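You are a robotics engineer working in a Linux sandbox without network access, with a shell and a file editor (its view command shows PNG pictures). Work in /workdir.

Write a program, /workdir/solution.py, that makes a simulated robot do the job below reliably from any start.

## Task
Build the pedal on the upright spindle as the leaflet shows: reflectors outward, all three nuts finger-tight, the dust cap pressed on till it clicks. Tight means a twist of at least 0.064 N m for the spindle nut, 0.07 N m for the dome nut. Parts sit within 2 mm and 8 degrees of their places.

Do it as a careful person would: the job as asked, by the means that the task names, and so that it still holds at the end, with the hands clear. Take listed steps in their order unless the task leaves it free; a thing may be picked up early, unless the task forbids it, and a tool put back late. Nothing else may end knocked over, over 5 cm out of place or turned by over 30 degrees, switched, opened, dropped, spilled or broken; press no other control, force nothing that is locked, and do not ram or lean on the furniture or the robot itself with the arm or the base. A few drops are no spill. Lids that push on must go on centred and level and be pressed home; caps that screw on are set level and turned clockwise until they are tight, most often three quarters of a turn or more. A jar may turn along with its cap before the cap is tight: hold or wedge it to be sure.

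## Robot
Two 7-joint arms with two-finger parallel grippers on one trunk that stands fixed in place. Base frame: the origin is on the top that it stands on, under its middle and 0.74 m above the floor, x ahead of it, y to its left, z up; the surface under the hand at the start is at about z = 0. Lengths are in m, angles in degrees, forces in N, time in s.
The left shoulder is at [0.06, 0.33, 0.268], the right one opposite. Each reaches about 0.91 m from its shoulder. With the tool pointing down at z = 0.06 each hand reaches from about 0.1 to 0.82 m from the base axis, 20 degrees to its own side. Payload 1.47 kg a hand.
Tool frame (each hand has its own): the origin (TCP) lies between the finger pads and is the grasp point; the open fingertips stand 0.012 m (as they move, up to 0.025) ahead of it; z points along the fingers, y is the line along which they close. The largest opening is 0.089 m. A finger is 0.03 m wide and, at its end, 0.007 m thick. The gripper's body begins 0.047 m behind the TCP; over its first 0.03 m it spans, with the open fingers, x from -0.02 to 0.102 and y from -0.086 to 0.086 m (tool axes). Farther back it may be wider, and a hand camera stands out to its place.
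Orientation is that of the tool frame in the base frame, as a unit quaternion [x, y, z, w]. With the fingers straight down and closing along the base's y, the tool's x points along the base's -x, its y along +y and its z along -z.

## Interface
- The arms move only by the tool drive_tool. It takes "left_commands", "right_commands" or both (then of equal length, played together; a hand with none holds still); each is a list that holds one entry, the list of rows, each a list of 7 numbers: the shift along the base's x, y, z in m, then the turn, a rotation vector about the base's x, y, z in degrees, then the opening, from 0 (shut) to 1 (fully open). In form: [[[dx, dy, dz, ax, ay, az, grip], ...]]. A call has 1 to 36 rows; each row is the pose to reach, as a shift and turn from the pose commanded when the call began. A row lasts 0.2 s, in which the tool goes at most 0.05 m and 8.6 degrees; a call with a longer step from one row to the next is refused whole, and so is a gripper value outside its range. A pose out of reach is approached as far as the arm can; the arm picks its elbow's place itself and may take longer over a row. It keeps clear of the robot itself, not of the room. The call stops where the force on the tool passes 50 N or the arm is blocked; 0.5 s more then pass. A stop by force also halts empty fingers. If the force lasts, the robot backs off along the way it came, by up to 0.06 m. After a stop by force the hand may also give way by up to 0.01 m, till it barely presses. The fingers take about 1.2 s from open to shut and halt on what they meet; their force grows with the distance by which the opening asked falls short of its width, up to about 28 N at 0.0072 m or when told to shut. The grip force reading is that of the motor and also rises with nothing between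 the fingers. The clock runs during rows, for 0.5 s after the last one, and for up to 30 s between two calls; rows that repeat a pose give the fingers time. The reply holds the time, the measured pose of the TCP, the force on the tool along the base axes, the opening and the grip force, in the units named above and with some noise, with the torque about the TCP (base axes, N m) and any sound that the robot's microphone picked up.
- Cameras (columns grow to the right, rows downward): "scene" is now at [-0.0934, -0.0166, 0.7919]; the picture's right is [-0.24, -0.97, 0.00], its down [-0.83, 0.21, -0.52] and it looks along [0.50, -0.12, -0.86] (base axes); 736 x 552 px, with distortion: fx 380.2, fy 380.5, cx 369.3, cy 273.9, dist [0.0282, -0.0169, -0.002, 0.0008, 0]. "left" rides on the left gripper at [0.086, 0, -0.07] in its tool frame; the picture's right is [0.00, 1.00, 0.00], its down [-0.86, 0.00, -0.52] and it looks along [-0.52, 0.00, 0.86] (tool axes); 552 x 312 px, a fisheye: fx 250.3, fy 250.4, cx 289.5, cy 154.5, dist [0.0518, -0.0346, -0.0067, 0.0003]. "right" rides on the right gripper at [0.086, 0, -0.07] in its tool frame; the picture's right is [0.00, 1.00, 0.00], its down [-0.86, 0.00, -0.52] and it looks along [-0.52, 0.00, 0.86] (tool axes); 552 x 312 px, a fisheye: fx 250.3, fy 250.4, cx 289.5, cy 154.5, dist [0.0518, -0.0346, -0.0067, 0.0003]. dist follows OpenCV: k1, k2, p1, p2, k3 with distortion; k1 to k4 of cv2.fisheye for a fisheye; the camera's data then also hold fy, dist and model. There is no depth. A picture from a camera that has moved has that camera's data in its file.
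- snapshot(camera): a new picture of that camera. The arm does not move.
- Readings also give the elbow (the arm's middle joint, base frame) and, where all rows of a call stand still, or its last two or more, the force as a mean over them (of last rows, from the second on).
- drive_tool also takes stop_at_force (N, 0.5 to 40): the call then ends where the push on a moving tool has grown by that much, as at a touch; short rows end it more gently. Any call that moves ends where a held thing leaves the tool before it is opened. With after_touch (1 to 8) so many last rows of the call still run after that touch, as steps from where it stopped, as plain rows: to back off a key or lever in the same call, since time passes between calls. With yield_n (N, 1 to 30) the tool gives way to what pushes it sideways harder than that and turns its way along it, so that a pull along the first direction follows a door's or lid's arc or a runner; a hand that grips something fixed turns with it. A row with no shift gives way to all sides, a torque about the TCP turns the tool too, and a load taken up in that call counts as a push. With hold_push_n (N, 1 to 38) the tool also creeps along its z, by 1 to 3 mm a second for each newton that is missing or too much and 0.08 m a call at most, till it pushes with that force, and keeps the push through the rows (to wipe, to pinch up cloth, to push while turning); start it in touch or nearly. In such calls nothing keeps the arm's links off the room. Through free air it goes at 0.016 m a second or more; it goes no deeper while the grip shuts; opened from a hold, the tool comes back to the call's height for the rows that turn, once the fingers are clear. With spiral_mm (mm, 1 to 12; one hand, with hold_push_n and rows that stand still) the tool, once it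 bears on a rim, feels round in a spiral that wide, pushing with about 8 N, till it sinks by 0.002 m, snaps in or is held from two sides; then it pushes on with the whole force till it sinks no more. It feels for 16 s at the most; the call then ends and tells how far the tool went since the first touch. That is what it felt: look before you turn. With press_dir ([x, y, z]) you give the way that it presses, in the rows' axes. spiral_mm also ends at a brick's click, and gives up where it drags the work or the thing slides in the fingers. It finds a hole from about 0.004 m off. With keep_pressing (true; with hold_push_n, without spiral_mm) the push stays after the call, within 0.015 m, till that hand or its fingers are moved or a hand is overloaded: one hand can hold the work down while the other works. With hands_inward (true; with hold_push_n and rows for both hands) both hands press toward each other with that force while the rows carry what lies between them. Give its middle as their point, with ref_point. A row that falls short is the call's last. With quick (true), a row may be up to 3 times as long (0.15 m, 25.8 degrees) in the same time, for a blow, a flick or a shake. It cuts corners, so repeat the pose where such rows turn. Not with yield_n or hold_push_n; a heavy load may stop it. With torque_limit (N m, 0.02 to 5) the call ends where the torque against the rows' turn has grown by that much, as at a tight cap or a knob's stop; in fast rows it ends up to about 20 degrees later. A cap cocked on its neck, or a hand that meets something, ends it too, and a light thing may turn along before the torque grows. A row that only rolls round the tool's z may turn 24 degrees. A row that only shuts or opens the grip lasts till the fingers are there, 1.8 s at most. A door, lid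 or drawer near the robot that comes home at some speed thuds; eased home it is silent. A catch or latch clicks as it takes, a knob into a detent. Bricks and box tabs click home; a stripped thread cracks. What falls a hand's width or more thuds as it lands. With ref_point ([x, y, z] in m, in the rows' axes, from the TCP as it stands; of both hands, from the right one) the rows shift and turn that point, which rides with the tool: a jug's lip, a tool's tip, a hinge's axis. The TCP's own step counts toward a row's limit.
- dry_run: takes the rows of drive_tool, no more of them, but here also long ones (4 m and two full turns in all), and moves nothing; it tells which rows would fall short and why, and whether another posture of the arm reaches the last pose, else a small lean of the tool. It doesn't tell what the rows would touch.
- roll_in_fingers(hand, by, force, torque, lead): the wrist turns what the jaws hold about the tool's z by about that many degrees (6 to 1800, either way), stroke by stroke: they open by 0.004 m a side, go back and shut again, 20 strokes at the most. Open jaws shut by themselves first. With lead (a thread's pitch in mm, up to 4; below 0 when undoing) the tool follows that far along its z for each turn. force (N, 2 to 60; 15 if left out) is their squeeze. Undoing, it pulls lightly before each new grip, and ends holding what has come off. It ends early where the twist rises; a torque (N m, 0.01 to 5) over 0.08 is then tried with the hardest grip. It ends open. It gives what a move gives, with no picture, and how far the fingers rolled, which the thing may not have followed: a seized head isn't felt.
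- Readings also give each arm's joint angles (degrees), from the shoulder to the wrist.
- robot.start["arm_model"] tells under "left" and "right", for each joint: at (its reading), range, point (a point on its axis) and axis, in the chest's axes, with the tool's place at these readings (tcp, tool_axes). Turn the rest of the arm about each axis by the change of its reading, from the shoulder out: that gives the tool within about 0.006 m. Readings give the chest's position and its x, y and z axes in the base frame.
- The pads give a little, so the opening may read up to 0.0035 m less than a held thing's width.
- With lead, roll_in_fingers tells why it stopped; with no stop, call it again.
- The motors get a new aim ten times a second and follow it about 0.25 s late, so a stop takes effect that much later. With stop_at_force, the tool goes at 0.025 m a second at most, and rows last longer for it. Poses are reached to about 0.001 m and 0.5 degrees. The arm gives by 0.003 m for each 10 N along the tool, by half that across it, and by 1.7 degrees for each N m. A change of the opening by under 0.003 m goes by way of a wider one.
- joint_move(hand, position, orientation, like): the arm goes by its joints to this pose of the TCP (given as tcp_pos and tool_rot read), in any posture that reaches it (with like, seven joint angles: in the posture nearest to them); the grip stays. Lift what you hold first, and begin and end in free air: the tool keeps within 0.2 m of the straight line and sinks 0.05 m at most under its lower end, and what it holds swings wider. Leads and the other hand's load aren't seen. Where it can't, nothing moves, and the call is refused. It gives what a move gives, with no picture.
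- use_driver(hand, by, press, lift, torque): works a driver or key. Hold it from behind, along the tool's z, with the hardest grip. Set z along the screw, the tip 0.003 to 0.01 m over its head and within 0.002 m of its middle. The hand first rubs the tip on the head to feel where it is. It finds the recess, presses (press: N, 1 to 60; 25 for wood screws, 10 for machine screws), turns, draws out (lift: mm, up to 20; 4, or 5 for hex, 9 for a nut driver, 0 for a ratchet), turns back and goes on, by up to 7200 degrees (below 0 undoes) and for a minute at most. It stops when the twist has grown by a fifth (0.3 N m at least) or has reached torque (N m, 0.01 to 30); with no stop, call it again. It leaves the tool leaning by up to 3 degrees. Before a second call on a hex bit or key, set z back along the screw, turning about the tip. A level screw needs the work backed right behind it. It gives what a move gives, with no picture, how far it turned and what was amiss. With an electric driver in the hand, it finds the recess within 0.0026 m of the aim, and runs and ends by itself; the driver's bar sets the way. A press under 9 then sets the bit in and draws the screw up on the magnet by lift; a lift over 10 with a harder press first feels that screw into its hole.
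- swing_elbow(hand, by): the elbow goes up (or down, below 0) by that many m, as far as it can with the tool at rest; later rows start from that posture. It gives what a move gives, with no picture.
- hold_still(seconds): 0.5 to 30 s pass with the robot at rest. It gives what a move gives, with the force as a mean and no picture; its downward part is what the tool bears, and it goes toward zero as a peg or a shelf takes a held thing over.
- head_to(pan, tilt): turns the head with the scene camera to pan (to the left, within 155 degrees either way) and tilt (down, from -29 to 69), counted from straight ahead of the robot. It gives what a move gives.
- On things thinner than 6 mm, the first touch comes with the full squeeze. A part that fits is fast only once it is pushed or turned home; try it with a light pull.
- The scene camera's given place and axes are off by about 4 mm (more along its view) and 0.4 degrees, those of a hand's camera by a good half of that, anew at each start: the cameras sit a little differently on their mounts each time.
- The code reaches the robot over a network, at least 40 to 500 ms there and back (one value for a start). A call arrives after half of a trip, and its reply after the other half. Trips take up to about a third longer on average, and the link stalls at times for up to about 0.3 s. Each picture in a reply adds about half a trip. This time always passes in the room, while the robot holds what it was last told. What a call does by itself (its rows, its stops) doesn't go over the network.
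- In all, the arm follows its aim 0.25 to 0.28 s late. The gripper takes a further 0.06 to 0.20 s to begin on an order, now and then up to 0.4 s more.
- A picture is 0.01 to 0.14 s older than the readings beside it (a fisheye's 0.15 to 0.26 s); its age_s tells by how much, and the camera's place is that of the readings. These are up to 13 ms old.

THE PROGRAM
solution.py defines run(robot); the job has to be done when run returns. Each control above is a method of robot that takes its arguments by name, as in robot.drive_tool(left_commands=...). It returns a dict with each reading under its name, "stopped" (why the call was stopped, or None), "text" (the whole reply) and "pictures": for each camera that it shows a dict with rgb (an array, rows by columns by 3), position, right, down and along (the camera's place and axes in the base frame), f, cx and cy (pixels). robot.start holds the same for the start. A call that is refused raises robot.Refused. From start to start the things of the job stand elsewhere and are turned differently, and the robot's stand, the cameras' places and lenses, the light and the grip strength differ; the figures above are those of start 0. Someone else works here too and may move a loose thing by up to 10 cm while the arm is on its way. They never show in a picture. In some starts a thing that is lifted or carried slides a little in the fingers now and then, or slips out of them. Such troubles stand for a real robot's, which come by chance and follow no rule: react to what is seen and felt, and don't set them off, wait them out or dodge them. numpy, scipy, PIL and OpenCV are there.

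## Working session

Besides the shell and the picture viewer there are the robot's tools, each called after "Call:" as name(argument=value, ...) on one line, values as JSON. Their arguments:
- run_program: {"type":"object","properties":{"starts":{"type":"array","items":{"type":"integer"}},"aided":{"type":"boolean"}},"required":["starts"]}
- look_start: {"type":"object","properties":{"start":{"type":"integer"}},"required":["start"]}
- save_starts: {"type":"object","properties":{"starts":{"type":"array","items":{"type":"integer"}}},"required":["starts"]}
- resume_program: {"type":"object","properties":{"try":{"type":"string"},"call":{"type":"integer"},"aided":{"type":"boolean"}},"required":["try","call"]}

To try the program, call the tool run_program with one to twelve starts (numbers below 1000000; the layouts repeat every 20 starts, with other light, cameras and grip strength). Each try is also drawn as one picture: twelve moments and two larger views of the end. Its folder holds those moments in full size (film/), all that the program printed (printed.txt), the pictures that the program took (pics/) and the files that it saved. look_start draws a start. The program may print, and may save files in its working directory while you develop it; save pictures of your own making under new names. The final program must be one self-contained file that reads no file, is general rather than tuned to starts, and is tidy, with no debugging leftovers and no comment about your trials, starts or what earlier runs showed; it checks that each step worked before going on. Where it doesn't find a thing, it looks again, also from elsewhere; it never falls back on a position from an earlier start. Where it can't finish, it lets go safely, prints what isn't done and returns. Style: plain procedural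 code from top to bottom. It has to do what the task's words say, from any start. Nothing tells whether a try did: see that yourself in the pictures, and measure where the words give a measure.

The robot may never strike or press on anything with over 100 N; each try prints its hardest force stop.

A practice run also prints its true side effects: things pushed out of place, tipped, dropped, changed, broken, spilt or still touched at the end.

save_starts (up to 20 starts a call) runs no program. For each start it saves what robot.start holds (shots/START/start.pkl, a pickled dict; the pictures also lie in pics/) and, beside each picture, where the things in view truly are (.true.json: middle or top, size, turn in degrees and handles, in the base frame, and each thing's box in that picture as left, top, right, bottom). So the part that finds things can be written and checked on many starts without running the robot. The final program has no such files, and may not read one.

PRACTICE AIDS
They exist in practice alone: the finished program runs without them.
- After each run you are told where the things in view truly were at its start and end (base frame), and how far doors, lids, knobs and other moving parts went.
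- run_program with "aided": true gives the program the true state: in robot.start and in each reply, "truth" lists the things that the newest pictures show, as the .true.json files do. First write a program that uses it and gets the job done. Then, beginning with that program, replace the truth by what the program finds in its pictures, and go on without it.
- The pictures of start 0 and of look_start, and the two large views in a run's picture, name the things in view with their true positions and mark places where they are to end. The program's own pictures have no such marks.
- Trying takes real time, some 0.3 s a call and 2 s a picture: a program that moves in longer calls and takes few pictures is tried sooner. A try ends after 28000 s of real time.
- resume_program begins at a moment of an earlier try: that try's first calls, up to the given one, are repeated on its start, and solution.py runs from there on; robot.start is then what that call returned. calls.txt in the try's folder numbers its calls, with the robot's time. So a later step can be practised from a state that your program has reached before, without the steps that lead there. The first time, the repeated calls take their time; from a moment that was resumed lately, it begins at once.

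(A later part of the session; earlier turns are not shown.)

```bash
cd /workdir; cat src/d_find.py
```

```text
# ---------------------------------------------------------------- the parts

# A tone is what sets a part off from the wood, as weights of lightness, warmth and greenness, and the
# lowest and highest that these three can be on the part.
BLACK = (-1.6, 0, 0), (-2.0, -0.3, -0.03), (-0.3, 0.05, 0.03)
GUNMETAL = (-1.6, 0, 0), (-1.0, -0.2, -0.03), (-0.3, 0.3, 0.03)
STEEL = (0, -6, 0), (-0.45, -0.3, -0.035), (0.5, 0.1, 0.02)
RED_SEAL = (0, 0, -12), (-0.5, -0.1, -0.13), (0.2, 0.3, -0.03)
BRASS = (0, 0, 9), (-0.4, 0.2, 0.04), (0.3, 0.7, 0.2)
AMBER = (0, 2.2, 0), (-0.7, 0.4, -0.03), (0.2, 1.6, 0.2)


def hold(height, depth, width, yaws, offsets=(0,), leans=(0,), ahead=0.0, tip=0.0, fuss=0.3):
    """Ways to grip a resting part: the point of it at height and ahead lies that deep between the pads and off
    their middle by an offset.

    tip is the change of lean that stands a fallen part up; fuss is the cost of each degree off the first lean.
    """
    return SimpleNamespace(height=height, depth=depth, width=width, yaws=yaws, offsets=offsets, leans=leans,
                           ahead=ahead, tip=tip, fuss=fuss)


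def any_hold(height, depth, width, yaws):
    return hold(height, depth, width, yaws, (0, -7, 7, -12, 12), (0, -15, 15, -30, 30, 45), fuss=0.07)


def rest(pose, height, footprint, period, holds, spare_holds=(), holder=None):
    """One way for a part to rest: its pose on the ground, and the height and size of the section that is looked for.

    period is the turn after which it looks the same (0 if round). holds are for fitting it or standing it up,
    spare_holds only for moving it to a free place. holder is the height of its foot on its own holder.
    """
    spare_holds = [*spare_holds, any_hold(holds[0].height, holds[0].depth, holds[0].width, holds[0].yaws)]
    return SimpleNamespace(pose=pose, height=height, footprint=footprint, period=period, holds=holds,
                           spare_holds=spare_holds, holder=holder)


def lying(length, height, roll=0.0, slope=0.0):
    """On its side, with its top toward x."""
    return shift(z=height) @ turn(y=90 + slope) @ shift(z=-length / 2) @ turn(z=roll)


def on_edge(thickness, height, width, roll=0.0):
    """A ring or nut that stands on its rim."""
    return rest(lying(thickness, height / 2, roll), height / 2, (10, 10), 180,
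                [hold(height / 2, 4, width, ACROSS, (-11,), tip=42)])


def kind(name, shape, tone, usual_match, rests, count=1):
    return SimpleNamespace(name=name, shape=shape, tone=tone, usual_match=usual_match, rests=rests, count=count)


UPRIGHT = np.eye(4)
ALL_ROUND, ON_FLATS, ACROSS, ALONG = range(0, 360, 15), range(0, 360, 60), (0, 180), (90, 270)
SLIGHT_LEANS, LEANS = (0, -12, 12), (0, -15, 15)
KINDS = {entry.name: entry for entry in [
    kind("end plate", END_PLATE, STEEL, 0.8, [
        rest(UPRIGHT, 2.5, (86, 29), 180, [hold(2.5, 4.7, 29, ACROSS)], holder=18)]),
    kind("barrel", BARREL, STEEL, 0.55, [
        rest(UPRIGHT, 10.5, (86, 29), 180, [hold(68, 17, 21, ACROSS)]),
        rest(lying(83.5, 12.7, 90, 3.1), 19, (83, 21), 360,
             [hold(12, 7, 63, (0,), (-8,), (50, 45, 55), ahead=12, tip=-93.1),
              hold(12, 7, 63, (180,), (8,), (-38,), ahead=-12, tip=93.1)])]),
    kind("tread", TREAD, BLACK, 0.55, [
        rest(UPRIGHT, 45, (24, 24), 360, [hold(52, 11, 24, ACROSS, leans=LEANS)], [any_hold(52, 11, 24, ALONG)]),
        rest(lying(62, 12), 14, (62, 24), 180, [hold(15, 10, 24, ACROSS, (-3,), (50, 45, 55), ahead=18, tip=-90)],
             [any_hold(15, 10, 62, ALONG)])], count=2),
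    kind("dust cap", DUST_CAP, BLACK, 0.75, [
        rest(UPRIGHT, 10, (22, 22), 0, [hold(13, 6.5, 25, ALL_ROUND, leans=LEANS)]),
        rest(lying(19.5, 12.5), 12, (21, 21), 360, [hold(12.5, 6, 25, (0,), (-6,), (48,), tip=-75),
                                                    hold(12.5, 6, 25, (180,), (-6,), (-20,), tip=72)]),
        rest(shift(z=19.5) @ turn(x=180), 10, (22, 22), 0, [hold(11, 6, 25, ALL_ROUND, (-6,), (-15,), tip=65)])]),
    kind("reflector", REFLECTOR, AMBER, 0.42, [
        rest(UPRIGHT, 40, (6, 16), 180, [hold(54, 7, 3, ALONG)], holder=10),
        rest(lying(61, 1.5), 3, (61, 16), 180, [hold(3, 1.5, 16, ACROSS, (-13.5,), (45,), ahead=24)],
             [any_hold(3, 3, 16, ACROSS)])], count=2),
    kind("small bearing", SMALL_BEARING, RED_SEAL, 0.45, [
        rest(UPRIGHT, 5, (14, 14), 0, [hold(5, 3.1, 16, ALL_ROUND, leans=SLIGHT_LEANS)], holder=22),
        on_edge(5, 16, 16)]),
    kind("large bearing", LARGE_BEARING, RED_SEAL, 0.37, [
        rest(UPRIGHT, 6, (19, 19), 0, [hold(6, 5.5, 22, ALL_ROUND, leans=SLIGHT_LEANS)], holder=22),
        on_edge(6, 22, 22)]),
    kind("washer", WASHER, BRASS, 0.52, [
        rest(UPRIGHT, 2, (13, 13), 0, [hold(1.8, 3.3, 15, ALL_ROUND, leans=SLIGHT_LEANS)], holder=22)]),
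    kind("spindle nut", SPINDLE_NUT, GUNMETAL, 0.53, [
        rest(UPRIGHT, 5, (13, 13), 60, [hold(6, 5, 13, ON_FLATS)], [any_hold(6, 4, 14, ALL_ROUND)], holder=22),
        on_edge(6.5, 13, 15, 30)]),
    kind("dome nut", DOME_NUT, STEEL, 0.32, [
        rest(UPRIGHT, 8, (10, 10), 60, [hold(6, 3.5, 12, ON_FLATS)], [any_hold(7.5, 5, 12, ALL_ROUND)]),
        rest(lying(13, 5.5, 30), 7, (10, 10), 360, [hold(6, 3.5, 12.7, (0,), (-12,), (55,), tip=-63),
                                                    hold(6, 4, 12.7, (180,), (-12,), tip=58)],
             [any_hold(6, 3.5, 12.7, ACROSS)])], count=2)]}

# parts are those found on the table; built are those on the spindle, whose seats are in the frame of the pedal.
# mistakes are finds that a closer look did not bear out.
room = SimpleNamespace(stand=None, pedal=None, leaflets=[], holders=[], parts=[], built=[], mistakes=[], boards=None,
                       clutter=None, first_views=None)


# ---------------------------------------------------------------- finding things

MAP_STEP = 2.0
MAP_LEVELS = np.array([3, 9, 19, 26, 50])
SURE = 0.8


def leaflet_solids():
    return [planes for pose in room.leaflets for planes in solids_at(LEAFLET, pose)]


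def colour_map(views, low, high, z, step=MAP_STEP):
    """The colour that the views agree on at each spot of a level plane, and the number of views that see the spot.

    The tints are the middle ones; the lightness is one of the lightest, so that tall dark things don't smear.
    """
    spots = np.float32(plane(low, high, step, z))
    coarse = spots[::4, ::4]
    colours, seen = [], []
    for view in views:
        pixels = project(view, spots)
        blocked = hidden_by(leaflet_solids(), coarse.reshape(-1, 3), eye(view)).reshape(coarse.shape[:2])
        blocked = np.kron(blocked, np.ones((4, 4), bool))[:spots.shape[0], :spots.shape[1]]
        seen.append((sample(view.open_sight, pixels) > 0.99) & ~blocked)
        colours.append(np.where(seen[-1][..., None], sample(view.colour, pixels), np.inf))
    count = np.sum(seen, 0)
    ranks = np.round((count[..., None] - 1).clip(0) * [0.85, 0.5, 0.5]).astype(int)
    agreed = np.take_along_axis(np.sort(colours, 0), ranks[None], 0)[0]
    return np.where(count[..., None] > 0, agreed, 0).astype(np.float32), count


def is_wood(colour):
    return (colour[..., 0] > -0.6) & (colour[..., 1] > -0.05) & (colour[..., 1] < 0.45) & (np.abs(colour[..., 2]) < 0.04)


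def is_blue(colour):
    return colour[..., 1] < -0.35


def mean_over(image, mask):
    return cv2.filter2D(image, -1, np.float32(mask / mask.sum()))


def turned_axes(reach, step, angle):
    """Coordinates along and across a direction, on a square of cells."""
    x, y = np.mgrid[-int(reach / step):int(reach / step) + 1, -int(reach / step):int(reach / step) + 1] * step
    cosine, sine, _ = heading(angle)
    return x * cosine + y * sine, y * cosine - x * sine


def peaks(responses, spacing, least, most):
    """The best responses of a stack that lie apart: the value, cell and layer of each."""
    best, found = np.max(responses, 0), []
    while len(found) < most and best.max() > least:
        cell = np.array(np.unravel_index(best.argmax(), best.shape))
        found.append((best.max(), cell, np.argmax([layer[tuple(cell)] for layer in responses])))
        best[tuple(map(slice, (cell - spacing).clip(0), cell + spacing + 1))] = 0
    return found


def likely_spots(colour, usable, tone, footprint, most):
    """Places and turns at which a rectangle has the tone and stands out on all sides from the wood or the stand."""
    length, width = footprint
    weights, lowest, highest = map(np.float32, tone)
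    colour = np.where(is_blue(colour)[..., None], np.float32(0), colour)
    strength = np.maximum(colour @ weights, 0.3 * colour @ weights)
    in_tone = np.exp(-np.maximum(lowest - colour, colour - highest).clip(0) @ np.float32([5, 12, 60]))
    ground = np.float32(is_wood(colour))
    turns = np.arange(0, 180, 10) if length != width else [0]
    responses = []
    for angle in turns:
        along, across = turned_axes(np.hypot(length, width) / 2 + 9, MAP_STEP, angle)
        beyond_end, beyond_side = np.abs(along) - length / 2, np.abs(across) - width / 2
        outside = np.maximum(beyond_end, beyond_side)
        band = (outside > 2) & (outside < 8)
        sides = [band & (beyond_end >= beyond_side) & (along * sign > 0) for sign in (-1, 1)]
        sides += [band & (beyond_end < beyond_side) & (across * sign > 0) for sign in (-1, 1)]
        around = [mean_over(strength, side) for side in sides]
        contrast = mean_over(strength, outside < 0) - (np.max(around, 0) + np.mean(around, 0)) / 2
        responses.append(np.tanh(2 * contrast) * mean_over(in_tone, outside < 0) * (0.15 + mean_over(ground, band)) * usable)
    return [(score, cell * MAP_STEP, turns[layer])
            for score, cell, layer in peaks(responses, max(4, int(0.7 * width / MAP_STEP)), 0.08, most)]


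def nearest_views(views, point, count):
    """The nearest views that have the point in open sight."""
    point = np.array([point], float)
    showing = [view for view in views if sample(view.open_sight, project(view, point))[0] > 0.99
               and not hidden_by(leaflet_solids(), point, eye(view))[0]]
    return sorted(showing, key=lambda view: np.linalg.norm(eye(view) - point))[:count]


def level_moves(reach, step):
    return plane((-reach, -reach), (reach + 0.1, reach + 0.1), step, 0).reshape(-1, 3)


def best_match(views, shape, poses, moves, blockers=()):
    scores = [edge_match(views, shape, pose, moves, blockers) for pose in poses]
    which, move = np.unravel_index(np.argmax(scores), np.shape(scores))
    return scores[which][move], shift(*moves[move]) @ poses[which]


def find_stand(views, low, high):
    """The blue plate with a spindle on it, or None."""
    colour, count = colour_map(views, low, high, STAND_TOP)
    blue = np.float32(is_blue(colour) & (count > 1))
    turns = np.arange(-90, 90, 5)
    responses = []
    for angle in turns:
        along, across = turned_axes(70, MAP_STEP, angle)
        outside = np.maximum(np.abs(along) - 35, np.abs(across) - 45)
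        responses.append(mean_over(blue, outside < 0) - mean_over(blue, (outside > 0) & (outside < 8)))
    found = []
    for _, cell, layer in peaks(responses, 25, 0.3, 3):
        spot = shift(*(low + cell * MAP_STEP))
        found.append(best_match(nearest_views(views, spot[:3, 3], 8), STAND,
                                [spot @ turn(z=turns[layer] + more) for more in (-8, -4, 0, 4, 8)], level_moves(12, 1.5)))
    score, pose = max(found, key=lambda entry: entry[0], default=(0, None))
    return pose if score > 0.13 else None


def move_camera(views, error):
    camera.offset = camera.offset + error
    for view in views:
        view.pose = shift(*-error) @ view.pose


def calibrate(views, stand):
    """Fits the errors of the camera's given place along with the stand, whose heights are known; returns its pose."""
    terms = np.vstack([np.c_[np.eye(3)[:, :2], view.tool[:3, :3]] for view in views])
    steady = np.linalg.lstsq(terms, np.concatenate([(view.pose - view.tool)[:3, 3] for view in views]), None)[0]
    move_camera(views, np.array([*steady[:2], 0]))
    for shape, reaches in ((STAND, (6, 4, 3, 2)), (STAND_DETAIL, (2, 1.5, 1.2))):
        mount, before = camera.mount, stand

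        def placed(x, y, z, yaw, *error):
            camera.mount = mount @ shift(*error[:3]) @ turn(*error[3:])
            return shift(x, y, z) @ before @ turn(z=yaw)

        stand = fit(views, shape, placed, [9, 9, 1, 5, 4, 4, 4, 0.5, 0.5, 0.5], reaches)
    move_camera(views, UP * stand[2, 3])
    for view in views:
        develop(view)
    return shift(z=-stand[2, 3]) @ stand


def find_leaflets(views, low, high):
    """The leaning cards, by the long straight edge where their paper meets the table."""
    step = 4.0
    colour, count = colour_map(views, low, high, 0, step)
    paper = np.float32(np.where(count > 0, (colour[..., 1] < -0.05) & (colour[..., 0] > -0.4), 0.4))
    turns = np.arange(-30, 31, 2)
    responses = []
    for angle in turns:
        behind, along = turned_axes(240, step, angle)
        within, beside = np.abs(along) < 210, (np.abs(along) > 210) & (np.abs(along) < 234)
        responses.append(mean_over(paper, within & (behind > 0) & (behind < 16))
                         - mean_over(paper, within & (behind < 0) & (behind > -16))
                         - 0.3 * mean_over(paper, beside & (behind > 0) & (behind < 16)))
    poses = []
    for _, cell, layer in peaks(responses, np.array([40, 75]), 0.35, 5):
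        rough = shift(*(low + cell * step)) @ turn(z=turns[layer])
        _, rough = best_match(views, LEAFLET, [rough], plane((-4, -60), (5, 61), 2, 0).reshape(-1, 3) @ rough[:3, :3].T)
        poses.append(fit(views, LEAFLET, lambda x, y, yaw: rough @ shift(x, y) @ turn(z=yaw), [20, 20, 5], (6, 4, 2)))
    return [pose for pose in poses if edge_match(views, LEAFLET, pose)[0] > 0.4]


def refit(views, shape, pose, blockers=(), reaches=(2.5, 1.5, 1.2), rise=0.01, lean=0.01):
    """The pose slid and turned on its ground to fit the pictures best; rise and lean tell how far it may do these."""
    middle = apply(pose, shape.corners.mean(0))
    return fit(views, shape, lambda x, y, z, *spin: shift(x, y, z) @ about(middle, turn(*spin)) @ pose,
               [5, 5, rise, lean, lean, 15], reaches, blockers)


def height_of(sort):
    return sort.shape.corners[:, 2].max()


def middle_of(part):
    return apply(part.pose, (part.kind.shape.corners.min(0) + part.kind.shape.corners.max(0)) / 2)


def grounds_at(spot, way):
    """The heights on which a part may rest there."""
    on_stand = np.all(np.abs(apply(inverse(room.stand), [*spot, 0])[:2]) < (42, 52))
    return ([STAND_TOP, 0.0] if on_stand else [0.0, BOARD_TOP]) + ([way.holder] if way.holder else [])


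def right_way_round(views, shape, pose, way, blockers=()):
    """The quarter turn of the pose that fits best; a tread's is told by the slot in its upper end."""
    flips = [pose @ inverse(way.pose) @ turn(z=yaw) @ way.pose for yaw in (0, 90, 180, 270)]
    best = best_match(views, TREAD_END if shape is TREAD else shape, flips, level_moves(1.2, 0.6), blockers)[1]
    return refit(views, shape, best, blockers, (1.5, 1.2))


def examine(views, sort, way, spot, angle, reach=5):
    """The part of that sort, resting that way, that fits best near the spot; a long one lies near the angle."""
    views = nearest_views(views, [*spot, (way.holder or 0) + way.height], 7)
    turns = np.arange(0, np.clip(way.period, 1, 180), 15)
    if way.footprint[0] > 50:
        turns = np.add.outer(np.arange(0, way.period, 180), angle + np.array([-8, 0, 8])).ravel()
    rough = [best_match(views, sort.shape, [shift(*spot, ground) @ turn(z=yaw) @ way.pose for yaw in turns],
                        level_moves(reach, reach / 4)) for ground in grounds_at(spot, way)]
    least = max(0.2 * sort.usual_match, 0.6 * max(match for match, _ in rough))
    poses = [refit(views, sort.shape, pose) for match, pose in rough if match > least] or [rough[0][1]]
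    match, pose = best_match(views, sort.shape, poses, np.zeros((1, 3)))
    if way.period == 360 and match > least:
        pose = right_way_round(views, sort.shape, pose, way)
    return SimpleNamespace(kind=sort, rest=way, pose=pose, match=edge_match(views, sort.shape, pose)[0] / sort.usual_match)


def let_lean(views, part):
    """Tilts the part's pose if it fits clearly better so, as it does where the part rests on an edge."""
    shape, middle = part.kind.shape, middle_of(part)
    steep = 10 if np.ptp(shape.corners, axis=0).max() > 50 else 25
    tilts = [np.zeros(3)] + [heading(way) * steep * share for way in range(0, 360, 45) for share in (0.5, 1)]
    moves = np.vstack([level_moves(4, 1) + UP * z for z in (-4, -2, 0, 2, 4, 5.5)])
    rough = best_match(views, shape, [about(middle, turn(*tilt)) @ part.pose for tilt in tilts], moves)[1]
    pose = refit(views, shape, rough, rise=3, lean=6)
    match = edge_match(views, shape, pose)[0] / part.kind.usual_match
    if match > 1.3 * part.match and np.hypot(*turn_between(part.pose, pose)[:2]) > steep / 4:
        part.pose, part.match = pose, match


def changes_between(views, earlier, low, high):
    """Marks the spots of an area round which the views differ from earlier ones taken from the same places."""
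    spots = np.float32(plane(low, high, MAP_STEP, STAND_TOP))
    total, count = 0.0, 0.1
    for pair in zip(views, earlier):
        pixels = [project(view, spots) for view in pair]
        now, before = (sample(cv2.GaussianBlur(view.colour, (0, 0), 1), at) for view, at in zip(pair, pixels))
        seen = np.prod([sample(view.open_sight, at) for view, at in zip(pair, pixels)], 0) > 0.99
        total, count = total + seen * np.minimum(np.abs(now - before) @ np.float32([1, 2, 5]), 0.4), count + seen
    return widened(np.float32(total / count > 0.2), 14)


def stand_rims(low, high):
    """Marks the spots of an area on the stand's bolts and along its edges, whose colour is like that of steel."""
    spots = plane(low, high, MAP_STEP, 0)
    near = np.linalg.norm(spots - room.stand[:3, 3], axis=-1) < 70
    local = apply(inverse(room.stand), spots[near])
    near[near] = (np.abs(distance_to(STAND.solids, local + 3 * UP)) < 2) | (distance_to(STAND_DETAIL.solids, local + 8 * UP) < 2)
    return near


def proposals(views, sort, way, low, high, maps, within):
    """Where parts may rest that way within an area, the likeliest first; maps keeps the area's colour maps."""
    spots = []
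    grounds = (0, STAND_TOP, BOARD_TOP, way.holder or 0)
    for level in {MAP_LEVELS[np.abs(MAP_LEVELS - ground - way.height).argmin()] for ground in grounds}:
        if level not in maps:
            maps[level] = colour_map(views, low, high, level)
            maps[level][0][stand_rims(low, high)] = 0
        colour, count = maps[level]
        spots += [(tone, low + spot, angle)
                  for tone, spot, angle in likely_spots(colour, (count > 1) * within, sort.tone, way.footprint, 20)]
    return sorted(spots, key=lambda entry: -entry[0])[:12 + 12 * sort.count]


def is_taken(point, parts):
    """Whether the point lies on one of the parts, on a leaflet, on the stand's fittings or on what is built."""
    things = [(part.kind.shape, part.pose) for part in parts] + [(STAND_DETAIL, room.stand)] + built_things()
    solids = [planes for thing in things for planes in solids_at(*thing)] + leaflet_solids()
    return distance_to(solids, np.array([point]))[0] < 3.5


def is_false(part):
    """Whether a find is some other known thing, or one that has been mistaken for such a part before."""
    section = apply(part.pose @ inverse(part.rest.pose), UP * part.rest.height)
    inside_holder = middle_of(part)[2] < 18 and any(np.linalg.norm((pose[:3, 3] - section)[:2]) < 6 for _, pose, _ in room.holders)
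    return (inside_holder or is_taken(middle_of(part), room.parts) or is_taken(section, room.parts)
            or any(other.kind is part.kind and other.rest is part.rest and other.match < SURE
                   and np.linalg.norm(middle_of(other) - middle_of(part)) < 5 for other in room.mistakes))


def built_things():
    return [(part.kind.shape, room.pedal @ part.seat) for part in room.built]


def count_missing(sort):
    return max(0, sort.count - sum(part.kind is sort for part in room.parts + room.built))


def find_parts(views, low, high, sorts, within=1):
    """Adds the missing parts of these sorts that the views show within an area, or its marked spots, to the room's list."""
    maps = {}
    for sort in sorts:
        missing = count_missing(sort)
        found, sure = [], []
        for way in sort.rests:
            for tone, spot, angle in proposals(views, sort, way, low, high, maps, within) if len(sure) < missing else ():
                if len(sure) >= missing and tone < 0.9 * min(part.tone for part in sure):
                    break
                if not is_taken([*spot, (way.holder or 0) + way.height], room.parts + sure):
                    part = examine(views, sort, way, spot, angle)
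                    part.tone = tone
                    found.append(part)
                    sure += [part] if part.match > SURE and not is_false(part) else []
        for part in sorted(found, key=lambda part: -part.match * part.tone):
            if missing and part.match > 0.5 and not is_false(part):
                room.parts.append(part)
                missing -= 1
```

```bash
cd /workdir; cat src/e_room.py
```

```text
# ---------------------------------------------------------------- what is in the way

MAP_LOW, MAP_HIGH = np.array([-100, -900]), np.array([800, 500])
MAP_SIZE = ((MAP_HIGH - MAP_LOW) / MAP_STEP).astype(int)
MARGINS = (0, 2, 4, 6, 10, 14)


def cells(points):
    """The height maps' cells under the points, as an index."""
    return tuple(np.round((points[..., :2] - MAP_LOW) / MAP_STEP).astype(int).clip(0, MAP_SIZE - 1).T)


def widened(heights, margin):
    size = 2 * int(margin / MAP_STEP) + 1
    return cv2.dilate(heights, cv2.getStructuringElement(cv2.MORPH_ELLIPSE, (size, size)))


def known_things(without=None):
    return ([(STAND, room.stand)] + [(LEAFLET, pose) for pose in room.leaflets] + built_things()
            + [(shape, pose) for shape, pose, owner in room.holders if owner is not without]
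            + [(part.kind.shape, part.pose) for part in room.parts if part is not without])


def heights_of(things):
    """A map of how high the things stand over each cell."""
    heights = np.zeros(MAP_SIZE, np.float32)
    for shape, pose in things:
        rows, columns = cells(apply(pose, shape.corners))
        low, high = np.array([rows.min(), columns.min()]).clip(1) - 1, np.minimum([rows.max() + 2, columns.max() + 2], MAP_SIZE)
        spots = plane(MAP_LOW + low * MAP_STEP, MAP_LOW + high * MAP_STEP, MAP_STEP, 0)
        window = heights[low[0]:high[0], low[1]:high[1]]
        for planes in solids_at(shape, pose):
            slope = np.where(np.abs(planes[:, 2]) < 1e-6, 1e-6, planes[:, 2])
            crossing = -(spots @ planes[:, :3].T + planes[:, 3] - np.hypot(planes[:, 0], planes[:, 1])) / slope
            top, bottom = crossing[..., slope > 0].min(-1), crossing[..., slope < 0].max(-1)
            np.maximum(window, np.where(top >= bottom, top, 0), out=window)
    return heights


def map_boards(views):
    """The boards are of a warmer wood than the table. Other kits' are thicker, and the wide ones hold tall, thin things."""
    colour, _ = colour_map(views, MAP_LOW, MAP_HIGH, BOARD_TOP - 1)
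    warm = cv2.morphologyEx(np.uint8(colour[..., 1] > 0.12), cv2.MORPH_OPEN, np.ones((7, 7), np.uint8))
    heights = np.zeros(MAP_SIZE, np.float32)
    for outline in cv2.findContours(warm, cv2.RETR_EXTERNAL, cv2.CHAIN_APPROX_SIMPLE)[0]:
        board = cv2.fillConvexPoly(np.zeros_like(warm), cv2.convexHull(outline), 1)
        inside = cv2.distanceTransform(board, cv2.DIST_L2, 3) * MAP_STEP
        if any(board[cells(pose[:3, 3])] for _, pose, _ in room.holders):
            np.maximum(heights, BOARD_TOP * board, out=heights)
        elif inside.max() > 15:
            np.maximum(heights, np.minimum(25 * board + 4 * inside * (inside.max() > 62), 130), out=heights)
    return heights


def map_clutter(views):
    """How high unknown things may stand: up to where no view sees the wood through them, with little overhang."""
    evidence = []
    for view in views:
        known = np.zeros(view.open_sight.shape, np.uint8)
        for shape, pose in known_things():
            pixels = project(view, apply(pose, shape.edges[:, 0]))
            if sample(view.open_sight, pixels).any():
                cv2.fillConvexPoly(known, cv2.convexHull(np.round(pixels).astype(np.int32)), 1)
        telling = view.open_sight * (1 - cv2.dilate(known, np.ones((5, 5), np.uint8)))
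        evidence.append(np.stack([telling, telling * ~is_wood(view.colour)], -1))
    spots = np.float32(plane(MAP_LOW, MAP_HIGH, 2 * MAP_STEP, 0))
    heights = np.zeros(spots.shape[:2], np.float32)
    maybe = footing = np.ones(heights.shape, bool)
    for z in range(4, 200, 8):
        points = spots[maybe] + np.float32(UP * z)
        telling, against = sum(sample(image, project(view, points)) for view, image in zip(views, evidence)).T
        heights[maybe] = np.where((telling > 1.5) & (against > 0.85 * telling), z + 6, heights[maybe])
        if z == 28:
            footing = widened(heights, 8) > 0
        if z >= 28:
            maybe = footing & (widened(heights, 4) > z - 30)
    return np.kron(heights, np.ones((2, 2), np.float32))


def load_points(opening):
    """Points all over the hand and what it holds, in the tool frame."""
    points = hand_points(round(opening))
    if arm.held:
        points = np.vstack([points, apply(arm.held.in_hand, arm.held.kind.shape.edges[:, 0])])
    return points


def obstacles(without=None):
    """Height maps of the known and of the unknown things, widened by each of the margins."""
    known = np.maximum(room.boards, heights_of(known_things(without)))
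    return [[widened(heights, margin) for margin in MARGINS] for heights in (known, room.clutter)]


def clearances(maps, points):
    """By how many of the margins the points clear the known and the unknown things; 0 where they meet them."""
    under = cells(points)
    return [sum(bool(np.all(points[:, 2] > heights[under] + 0.4)) for heights in stack) for stack in maps]


def lift_needed(maps, pose, opening):
    points = apply(pose, load_points(opening))
    under = cells(points)
    return max(0.0, np.max(np.maximum(maps[0][-1][under], maps[1][-1][under]) + (20 if arm.held else 12) - points[:, 2]))


def hover(maps, pose, opening):
    """The pose, raised till the hand is well clear of everything."""
    return shift(z=lift_needed(maps, pose, opening)) @ pose


def route(maps, goal, other_way=False):
    """Up, across at a height that clears everything, and down to the goal."""
    height = max(arm.aim[2, 3], goal[2, 3])
    start, end = (shift(z=height - pose[2, 3]) @ pose for pose in (arm.aim, goal))
    across = [start] + way_across(start, end, other_way)
    lift = shift(z=max(lift_needed(maps, pose, grip_gap()) for pose in across))
    return between(arm.aim, lift @ start) + [lift @ pose for pose in across[1:]] + between(lift @ end, goal)


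def grip_gap():
    return gap() if arm.held else arm.opening


def proven_route(maps, goal):
    """A route to the goal that the arm can follow, or None."""
    for other_way in (False, True) if abs(wrist_roll_at(goal)) > 125 else (False,):
        poses = route(maps, goal, other_way)
        some = poses[::-int(np.ceil(len(poses) / MAX_ROWS))][::-1]
        reply = ask("dry_run", right_commands=[rows_for(arm.aim, some, [arm.opening] * len(some))])
        if "right hand would fall short" not in reply:
            return poses
    return None


def travel(goal):
    maps = obstacles()
    doubtful = abs(wrist_roll_at(goal)) > 125
    stop = drive(doubtful and proven_route(maps, goal) or route(maps, goal))
    if stop == FELL_SHORT:
        stop = drive(proven_route(maps, goal) or route(maps, goal))
    if stop:
        raise Trouble(stop)


def is_alike(pose, other):
    return np.linalg.norm(pose[:3, 3] - other[:3, 3]) < 16 and np.linalg.norm(turn_between(pose, other)) < 10


def limit_cost(pose):
    """Grows near the ends of the wrist's range, and where the arm would have to fold up against its own base."""
    from_base = np.hypot(*(apply(pose, [-22, 0, -150]) - arm.base)[:2])
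    return max(0.0, abs(wrist_roll_at(pose)) - 150) / 6 + max(0.0, 180 - 0.18 * pose[2, 3] - from_base) / 3


def wrist_cost(pose):
    """Grows with the wrist's way to the pose, and steeply near the ends of its range."""
    return abs(wrist_roll_at(pose) - arm.reading["right_joint angles"][6]) / 180 + limit_cost(pose)


# ---------------------------------------------------------------- looking round

SURVEY = [(400, -150, -15), (400, 50, 0), (220, 50, 0), (230, -130, 0), (240, -150, 180), (240, 50, 180), (420, 50, 180),
          (420, -150, 180), (420, -350, 180), (280, -340, 180), (250, -550, 180), (420, -550, 180), (400, -350, 30),
          (400, -550, 10), (230, -550, 0)]
SECOND_SURVEY = [(330, -450, 90), (480, -250, 90), (330, -250, -90), (480, -50, -90), (330, -50, 90), (180, -50, -90),
                 (330, 130, -90), (480, 130, 0), (180, -480, 90), (480, -450, -90)]
SURVEY_HEIGHT = 300.0
SEARCH_LOW, SEARCH_HIGH = np.array([-30, -700]), np.array([600, 220])


def views_from_above(places):
    """Views from a height that clears everything on the table."""
    views = []
    for x, y, yaw in places:
        rise(max(0.0, SURVEY_HEIGHT - arm.aim[2, 3]))
        drive(way_across(arm.aim, hand_pose([x, y, SURVEY_HEIGHT], yaw)))
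        views.append(look())
    return views


def views_round_stand():
    """Near views from all sides, with the hand leaning to and fro."""
    views = []
    first = bearing(room.stand[:3, 3] - arm.base) + 30
    for k in range(6):
        yaw = first + 60 * k
        point = room.stand[:3, 3] + UP * (175, 210)[k % 2] + heading(yaw + 90) * (30, -30, 0)[k % 3]
        lean = (-12, 18)[k % 2]
        travel(hover(obstacles(), hand_pose(point + heading(yaw) * 1.5 * lean, yaw, lean), arm.opening))
        views.append(look())
    return views


def survey():
    """Finds the stand, calibrates the camera on it, and maps the parts and all else on the table."""
    room.boards = room.clutter = np.zeros(MAP_SIZE, np.float32)
    views = views_from_above(SURVEY)
    learn_table_colour(views)
    room.first_views = list(views)
    room.stand = find_stand(views, SEARCH_LOW, SEARCH_HIGH)
    if room.stand is None:
        views += views_from_above(SECOND_SURVEY)
        room.stand = find_stand(views, SEARCH_LOW, SEARCH_HIGH)
    if room.stand is None:
        raise Missing("the stand with the spindle was not found")
    room.leaflets = find_leaflets(views, np.array([100, -1100]), np.array([800, 700]))
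    views += views_round_stand()
    room.pedal = room.stand = calibrate(views, room.stand)
    find_parts(views, SEARCH_LOW, SEARCH_HIGH, KINDS.values())
    for part in room.parts:
        if part.rest.holder and abs(part.pose[2, 3] - part.rest.holder) < 1:
            shape = REFLECTOR_HOLDER if part.kind.shape is REFLECTOR else PEG
            room.holders.append((shape, shift(z=-part.pose[2, 3]) @ part.pose, part))
    room.boards, room.clutter = map_boards(views), map_clutter(views)


def views_of(point, count, height):
    """Views of a point from several sides, with the hand at least that height over it."""
    maps = obstacles()
    hiding = [planes for shape, pose in known_things() if distance_to(solids_at(shape, pose), np.array([point]))[0] > 4
              for planes in solids_at(shape, pose)]
    options = []
    for yaw, (back, lean) in product(range(0, 360, 20), ((0, 0), (35, 0), (-30, 15), (40, -15))):
        pose = hover(maps, hand_pose(point + UP * height - heading(yaw) * back, yaw, lean), grip_gap())
        hidden = hidden_by(hiding, np.array([point]), apply(pose, [86, 0, -70]))[0]
        options.append(((pose[2, 3] - point[2]) / 50 + 4 * hidden + abs(back) / 70, pose))
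    views = []
    for _ in range(count + 14):
        if len(views) == count or not options:
            break
        pose = options.pop(int(np.argmin([cost + wrist_cost(pose) for cost, pose in options])))[1]
        if proven_route(maps, pose):
            travel(pose)
            views.append(look())
        near = 55 if views and is_alike(views[-1].tool, pose) else 5
        options = [(cost + (abs(wrap(hand_yaw(other) - hand_yaw(pose))) < near) * (5 if near > 5 else 0.5), other)
                   for cost, other in options]
    if not views:
        raise Trouble("the hand finds no place to look from")
    return views


def take_stock():
    """Finds the loose parts anew after they may have moved, first of all where something has changed."""
    set_opening(FULL_OPENING)
    views = views_from_above(SURVEY)
    changed = changes_between(views, room.first_views, SEARCH_LOW, SEARCH_HIGH)
    room.parts = [part for part in room.parts
                  if edge_match(nearest_views(views, middle_of(part), 7), part.kind.shape, part.pose)[0]
                  > 0.6 * min(part.match, 1) * part.kind.usual_match]
    for within in (changed, 1):
        find_parts(views, SEARCH_LOW, SEARCH_HIGH, KINDS.values(), within)
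    room.clutter = map_clutter(views)


def search(sort, around):
    """Looks for a missing part near a place, then over the whole table from two sets of places; returns it."""
    before = list(room.parts)
    for attempt in range(around is None, 3):
        if attempt == 0:
            find_parts(views_of(np.array([*around[:2], 10.0]), 5, 190), around[:2] - 150, around[:2] + 150, [sort])
        elif attempt == 1:
            take_stock()
        else:
            find_parts(views_from_above(SECOND_SURVEY), SEARCH_LOW, SEARCH_HIGH, [sort])
        for part in room.parts:
            if part.kind is sort and not any(part is old for old in before):
                return part
    raise Missing(f"a {sort.name} was not found")


def is_on_table(sort):
    """Whether all parts of that sort that aren't built lie on the table."""
    if count_missing(sort):
        take_stock()
        for part in [part for part in room.parts if part.kind is sort and part.match < SURE]:
            if not look_closely(part):
                forget(part)
    return not count_missing(sort)
```

```bash
cd /workdir; cat src/f_hand.py
```

```text
# ---------------------------------------------------------------- picking up and putting down

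FINGER_ROOM = 9.0


def grips_for(part, holds, heights=None):
    """The grips that the holds allow, raised where the fingertips would meet the ground or the map of heights."""
    ground = part.pose @ inverse(part.rest.pose)
    floor = min(ground[2, 3], BOARD_TOP)
    for way in holds:
        tip = tip_length(way.width)
        for yaw, lean, offset in product(way.yaws, way.leans, way.offsets):
            pose = ground @ turn(z=yaw) @ hand_pose([way.ahead, 0, way.height], 0, lean) @ shift(-offset, 0, way.depth - tip)
            if heights is None:
                short = max(0.0, floor + 0.8 - apply(pose, [(-16, 0, tip), (16, 0, tip)])[:, 2].min())
            else:
                points = apply(pose, hand_points(round(way.width + FINGER_ROOM)))
                short = max(0.0, np.max(heights[cells(points)] + 0.8 - points[:, 2]))
            if short < way.depth - 0.7:
                yield SimpleNamespace(pose=shift(z=short) @ pose, width=way.width, tip=way.tip, on_ground=short > 0,
                                      point=np.array([offset, 0, tip - way.depth]), then=[],
                                      cost=abs(lean - way.leans[0]) * way.fuss + abs(offset - way.offsets[0]) / 30
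                                      + 10 * abs(pose[2, 1]) + short / way.depth)


def safest(maps, options, opening, least):
    """Of the options, each with a pose, a cost and the poses that follow, the best one that is clear and within reach."""
    ranked = []
    for option in options:
        known, unknown = clearances(maps, apply(option.pose, load_points(opening(option))))
        if known >= least and unknown >= least - 1:
            cost = option.cost + wrist_cost(option.pose) + sum(map(limit_cost, option.then)) - known - 0.7 * unknown
            ranked.append((cost, len(ranked), option))
    refused, everything = [], obstacles()
    for _, _, option in sorted(ranked):
        poses = [option.pose, *option.then]
        if len(refused) < 20 and not any(is_alike(pose, other) for pose in poses for other in refused):
            beyond = next((pose for pose in poses if not proven_route(everything, pose)), None)
            if beyond is None:
                return option
            refused.append(beyond)
    return None


def best_grip(part, holds, least, failed, place=None):
    """The safest grip that hasn't failed; given a place, only one with which the part can be brought there."""
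    maps = obstacles(without=part)
    options = [grip for grip in grips_for(part, holds, maps[0][0] if least == 1 else None)
               if not any(is_alike(grip.pose, pose) for pose in failed)]
    if place is not None and part.rest is part.kind.rests[0]:
        for grip in options:
            grip.then = [place @ inverse(part.pose) @ grip.pose]
    return safest(maps, options, lambda grip: grip.width + FINGER_ROOM, least)


def roomy_grips(maps, part, pose, holds):
    """The hand's poses for grips that would have ample room if the part lay at the pose."""
    for grip in grips_for(SimpleNamespace(pose=pose, rest=part.rest), holds):
        if min(clearances(maps, apply(grip.pose, hand_points(round(grip.width + FINGER_ROOM))))) > 2:
            yield grip.pose


def forget(part):
    room.parts = [other for other in room.parts if other is not part]


def look_closely(part):
    """Measures how the part rests from near views; returns the views, or None if it isn't there any more."""
    middle = middle_of(part)
    top = apply(part.pose, part.kind.shape.corners)[:, 2].max()
    angle = bearing((part.pose @ inverse(part.rest.pose))[:3, 0])
    views = []
    for height in (60, 25):
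        views += views_of(np.array([*middle[:2], top - 1]), 3, height)
        best, *others = sorted((examine(views, part.kind, way, middle[:2], angle, 4) for way in part.kind.rests),
                               key=lambda seen: -seen.match * (1.1 if seen.rest is part.kind.rests[0] else 1))
        if best.match < 0.4 or all(other.match < 0.8 * best.match for other in others):
            break
    under, known = cells(apply(best.pose, part.kind.shape.corners)), obstacles(without=part)[0]
    on_uneven_ground = known[3][under].max() > known[0][under].min() + 2
    if best.match > 0.25 and on_uneven_ground and best.pose[2, 3] < 15 + best.rest.pose[2, 3]:
        let_lean(views, best)
    if best.match < 0.55:
        room.mistakes.append(part)
        return None
    part.rest, part.pose, part.match = best.rest, best.pose, best.match
    room.clutter = np.where(widened(heights_of([(part.kind.shape, part.pose)]), 6) > 0, np.float32(0), room.clutter)
    return views


def pick(part, grip, views):
    """Takes the part and lifts it clear."""
    set_opening(grip.width + FINGER_ROOM)
    travel(hover(obstacles(), grip.pose, arm.opening))
    view = look()
    seen = refit(views + [view], part.kind.shape, part.pose, reaches=(2.5, 1.5, 1.2),
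                 lean=2 if part.kind.shape is REFLECTOR else 0.01)
    if edge_match([view], part.kind.shape, seen)[0] < 0.25 * part.kind.usual_match:
        raise Trouble(f"the {part.kind.name} is not where it was")
    goal, part.pose = (seen @ inverse(part.pose) if part.rest.period else shift(*(seen - part.pose)[:3, 3])) @ grip.pose, seen
    go(shift(z=arm.aim[2, 3] - goal[2, 3]) @ goal)
    if feel_down(arm.aim[2, 3] - goal[2, 3] - 2.5, 5, 5):
        rise(40)
        raise Trouble(f"a finger met something beside the {part.kind.name}")
    settle(shift(z=1.5 * grip.on_ground) @ goal, grip.point, 0.6)
    on_ground = grip.on_ground and feel_down(5, 2, 0.5)
    if on_ground and np.ptp(apply(seen, part.kind.shape.corners)[:, 2]) < 4:
        empty = drive([arm.aim] * 9, [arm.opening] * 5 + [0] * 4, hold_push_n=3, press_dir=[0, 0, -1])
    else:
        empty = drive([shift(z=0.5 * on_ground) @ arm.aim] * 2, [arm.opening, 0])
    if empty or not -4 < gap() - grip.width < 2.5:
        set_opening(grip.width + FINGER_ROOM)
        rise(40)
        raise Trouble(f"the fingers missed the {part.kind.name}")
    drift = inverse(measured()) @ goal
    along, _, down = apply(drift, grip.point) - grip.point
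    pitch = turn_between(np.eye(4), drift)[1]
    part.in_hand = shift(along, 0, down) @ about(grip.point, turn(y=pitch)) @ inverse(goal) @ part.pose
    part.grip, part.gap, arm.held = grip, gap(), part
    forget(part)
    rise(12, 4)
    go(hover(obstacles(), arm.aim, gap()))
    see_held(look())


def see_held(view):
    """Measures how the held part sits in the fingers; a large change is put down to a slide along them."""
    part = arm.held
    shape, point = part.kind.shape, part.grip.point

    def fitted(held, spreads):
        pose = fit([view], shape, lambda x, y, z, *spin: view.tool @ shift(x, y, z) @ about(point, turn(*spin)) @ held,
                   spreads, (2.5, 1.5, 1.2))
        return edge_match([view], shape, pose)[0], pose

    match, pose = fitted(part.in_hand, [0.15, 0.15, 0.15, 0.2, 0.3, 0.5])
    pitches = np.arange(-15, 16, 1.5) if height_of(part.kind) > 30 else [0]
    tilted = [view.tool @ about(point, turn(y=pitch)) @ part.in_hand for pitch in pitches]
    rough = best_match([view], shape, tilted, -np.outer(np.arange(-2, min(22, height_of(part.kind) + 1), 0.5), UP))[1]
    slid_match, slid = fitted(inverse(view.tool) @ rough, [0.5, 0.3, 1, 0.3, 1, 0.5])
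    if slid_match > 1.2 * match + 0.05:
        match, pose = slid_match, slid
    if match > 0.15:
        part.in_hand = inverse(view.tool) @ pose
    return match


def let_go():
    arm.held = None
    set_opening(gap() + FINGER_ROOM)


def free_spots(maps):
    """Spots of bare table with much room round them, well within reach and away from the spindle."""
    room_round = ndimage.distance_transform_edt(np.maximum(maps[0][0], maps[1][0]) < 1) * MAP_STEP
    spots = plane(MAP_LOW, MAP_HIGH, MAP_STEP, 0)
    reach = np.linalg.norm(spots - arm.base, axis=-1)
    fair = ((reach > 190) & (reach < 520) & (spots[..., 0] > 130) & (spots[..., 0] < 480) & (spots[..., 1] > -560)
            & (spots[..., 1] < 90) & (np.linalg.norm(spots - room.stand[:3, 3], axis=-1) > 100))
    return [(size, spots[tuple(cell)]) for size, cell, _ in peaks([np.minimum(room_round, 90) * fair], 15, 12, 14)]


def put_down(tip=0.0):
    """Sets the held part on a free spot as it lay, or stood up by changing the hand's lean by tip.

    Where it can, it chooses a spot and turn at which the part can be gripped properly.
    """
    maps, part = obstacles(), arm.held
    middle = apply(part.in_hand, part.kind.shape.corners.mean(0))
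    options = []
    for (size, spot), yaw in product(free_spots(maps), range(0, 360, 30)):
        pose = turn(z=yaw) @ part.rest.pose @ inverse(part.in_hand) @ turn(y=tip)
        lowest = apply(pose, load_points(gap()))[:, 2].min()
        pose = shift(*(spot - apply(pose, middle))[:2], 4 - lowest) @ pose
        resting = shift(z=-4) @ pose @ part.in_hand
        then = [] if tip else list(islice(roomy_grips(maps, part, resting, part.rest.holds), 1))
        options.append(SimpleNamespace(pose=pose, then=then, cost=-size / 20))
    place = (safest(maps, [option for option in options if option.then], lambda option: gap() + FINGER_ROOM, 2)
             or safest(maps, [option for option in options if not option.then], lambda option: gap() + FINGER_ROOM, 1))
    if place is None:
        raise Trouble("there is no free spot on the table")
    travel(hover(maps, place.pose, gap()))
    see_held(look())
    lowest = apply(arm.aim, load_points(gap()))[:, 2].min()
    if not feel_down(lowest - 4, 4, 3):
        feel_down(10, 2.5, 0.6)
    part.pose = measured() @ part.in_hand
    let_go()
    room.parts.append(part)
    go(hover(obstacles(), arm.aim, arm.opening), 15)
    if tip:
        part.rest, part.pose = part.kind.rests[0], shift(*part.pose[:2, 3]) @ turn(z=bearing(part.pose[:3, 1]) - 90)


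def drag(part):
    """Presses the shut fingertips on a part that can't be gripped, and draws it toward where it can."""
    maps = obstacles(without=part)
    corners = apply(part.pose, part.kind.shape.corners)
    top = np.array([*middle_of(part)[:2], corners[:, 2].max() + 1])
    underside = top + (apply(part.pose, part.kind.shape.edges[:, 0]) - top) * [0.55, 0.55, 0]
    underside[:, 2] = corners[:, 2].min() + 2
    touches = [hand_pose(top, yaw, lean) @ shift(15 * (lean > 0), 0, -tip_length(0))
               for yaw, lean in product(ALL_ROUND, (0, 20, 40))]
    touches = [pose for pose in touches if clearances(maps, apply(pose, hand_points(0)))[0]]
    options = []
    for angle, length in product(ALL_ROUND, (20, 45, 80)):
        moves = [shift(*heading(angle) * reach) for reach in range(length, 0, -5)]
        if clearances(maps, np.vstack([apply(move, underside) for move in moves]))[0]:
            grips = roomy_grips(maps, part, moves[0] @ part.pose, part.rest.spare_holds[-1:])
            cost = length / 30 if next(grips, None) is not None else 12 - length / 30
            for pose in touches:
                least = min(min(clearances(maps, apply(move @ pose, hand_points(0)))) for move in moves[::4])
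                options += [SimpleNamespace(pose=pose, then=[moves[0] @ pose], move=moves[0],
                                            cost=cost + hand_lean(pose) / 12 - least)] * (least > 0)
    best = safest(maps, options, lambda option: 0, 1)
    if best is None:
        raise Trouble(f"the hand can't get at the {part.kind.name}")
    set_opening(0)
    travel(hover(obstacles(), best.pose, 0))
    feel_down(arm.aim[2, 3] - best.pose[2, 3] + np.ptp(corners[:, 2]), 3, 1.5)
    start = measured()
    drive(between(arm.aim, best.move @ shift(z=-1) @ arm.aim, 3), stop_at_force=6)
    part.pose = shift(*(measured() - start)[:2, 3]) @ part.pose
    ease_off(max(10.0, lift_needed(obstacles(), arm.aim, 0)))
    set_opening(FULL_OPENING)


def choose_grip(part, wanted, failed, offset, place):
    """A grip or None, and whether it is one for fitting the part; the others stand it up or move it to a free spot."""
    holds = [way for way in part.rest.holds if wanted or way.tip]
    if part.rest is part.kind.rests[0]:
        holds = [SimpleNamespace(**{**vars(way), "offsets": (offset,)}) for way in holds]
    for least in (2, 1):
        grip = best_grip(part, holds, least, failed, place)
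        if grip:
            return grip, not grip.tip
        grip = best_grip(part, part.rest.spare_holds, least, failed)
        if grip:
            return grip, False
    return None, False


def confirm(part):
    """Looks closely at a part, and for it again if it has gone; returns it and the near views."""
    for _ in range(4):
        views = look_closely(part)
        if views:
            return part, views
        forget(part)
        part = search(part.kind, middle_of(part))
    raise Missing(f"a {part.kind.name} was not found")


def handle(part, wanted, offset=0, place=None):
    """Brings a part into the hand, ready for fitting, if it is wanted, or else onto a free spot."""
    failed = []
    for _ in range(7):
        part, views = confirm(part)
        if not wanted and not is_in_the_way(part):
            return part
        grip, ready = choose_grip(part, wanted, failed, offset, place)
        if grip is None:
            drag(part)
            continue
        try:
            pick(part, grip, views)
        except Dropped:
            raise
        except Trouble as why:
            print(f"Trying again: {why}.")
            failed += [grip.pose] if "met something" in str(why) else []
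            continue
        if ready:
            return part
        put_down(grip.tip)
    raise Trouble(f"the {part.kind.name} could not be picked up")


def fetch(sort, offset=0, place=None):
    part = next((part for part in room.parts if part.kind is sort), None) or search(sort, None)
    return handle(part, True, offset, place)


def free_hand():
    """After a trouble: lifts the hand clear, and sets down what it holds."""
    try:
        if arm.held is None:
            let_go()
        go(hover(obstacles(), arm.aim, gap()), 5, stop_at_force=15)
        if arm.held:
            put_down()
    except Trouble:
        let_go()
        ease_off(max(5.0, lift_needed(obstacles(), arm.aim, arm.opening)))


def is_in_the_way(part):
    """Whether the part lies where the pedal or the hand at work on it would meet it or shut it in."""
    corners = apply(part.pose, part.kind.shape.corners) - room.stand[:3, 3]
    reach = 40 if part.kind.shape is BARREL else 62 if corners[:, 2].max() > 30 else 52
    return np.hypot(corners[:, 0], corners[:, 1]).min() < reach and not any(owner is part for *_, owner in room.holders)


def clear_round_spindle():
    for part in list(filter(is_in_the_way, room.parts)):
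        handle(part, False)
```

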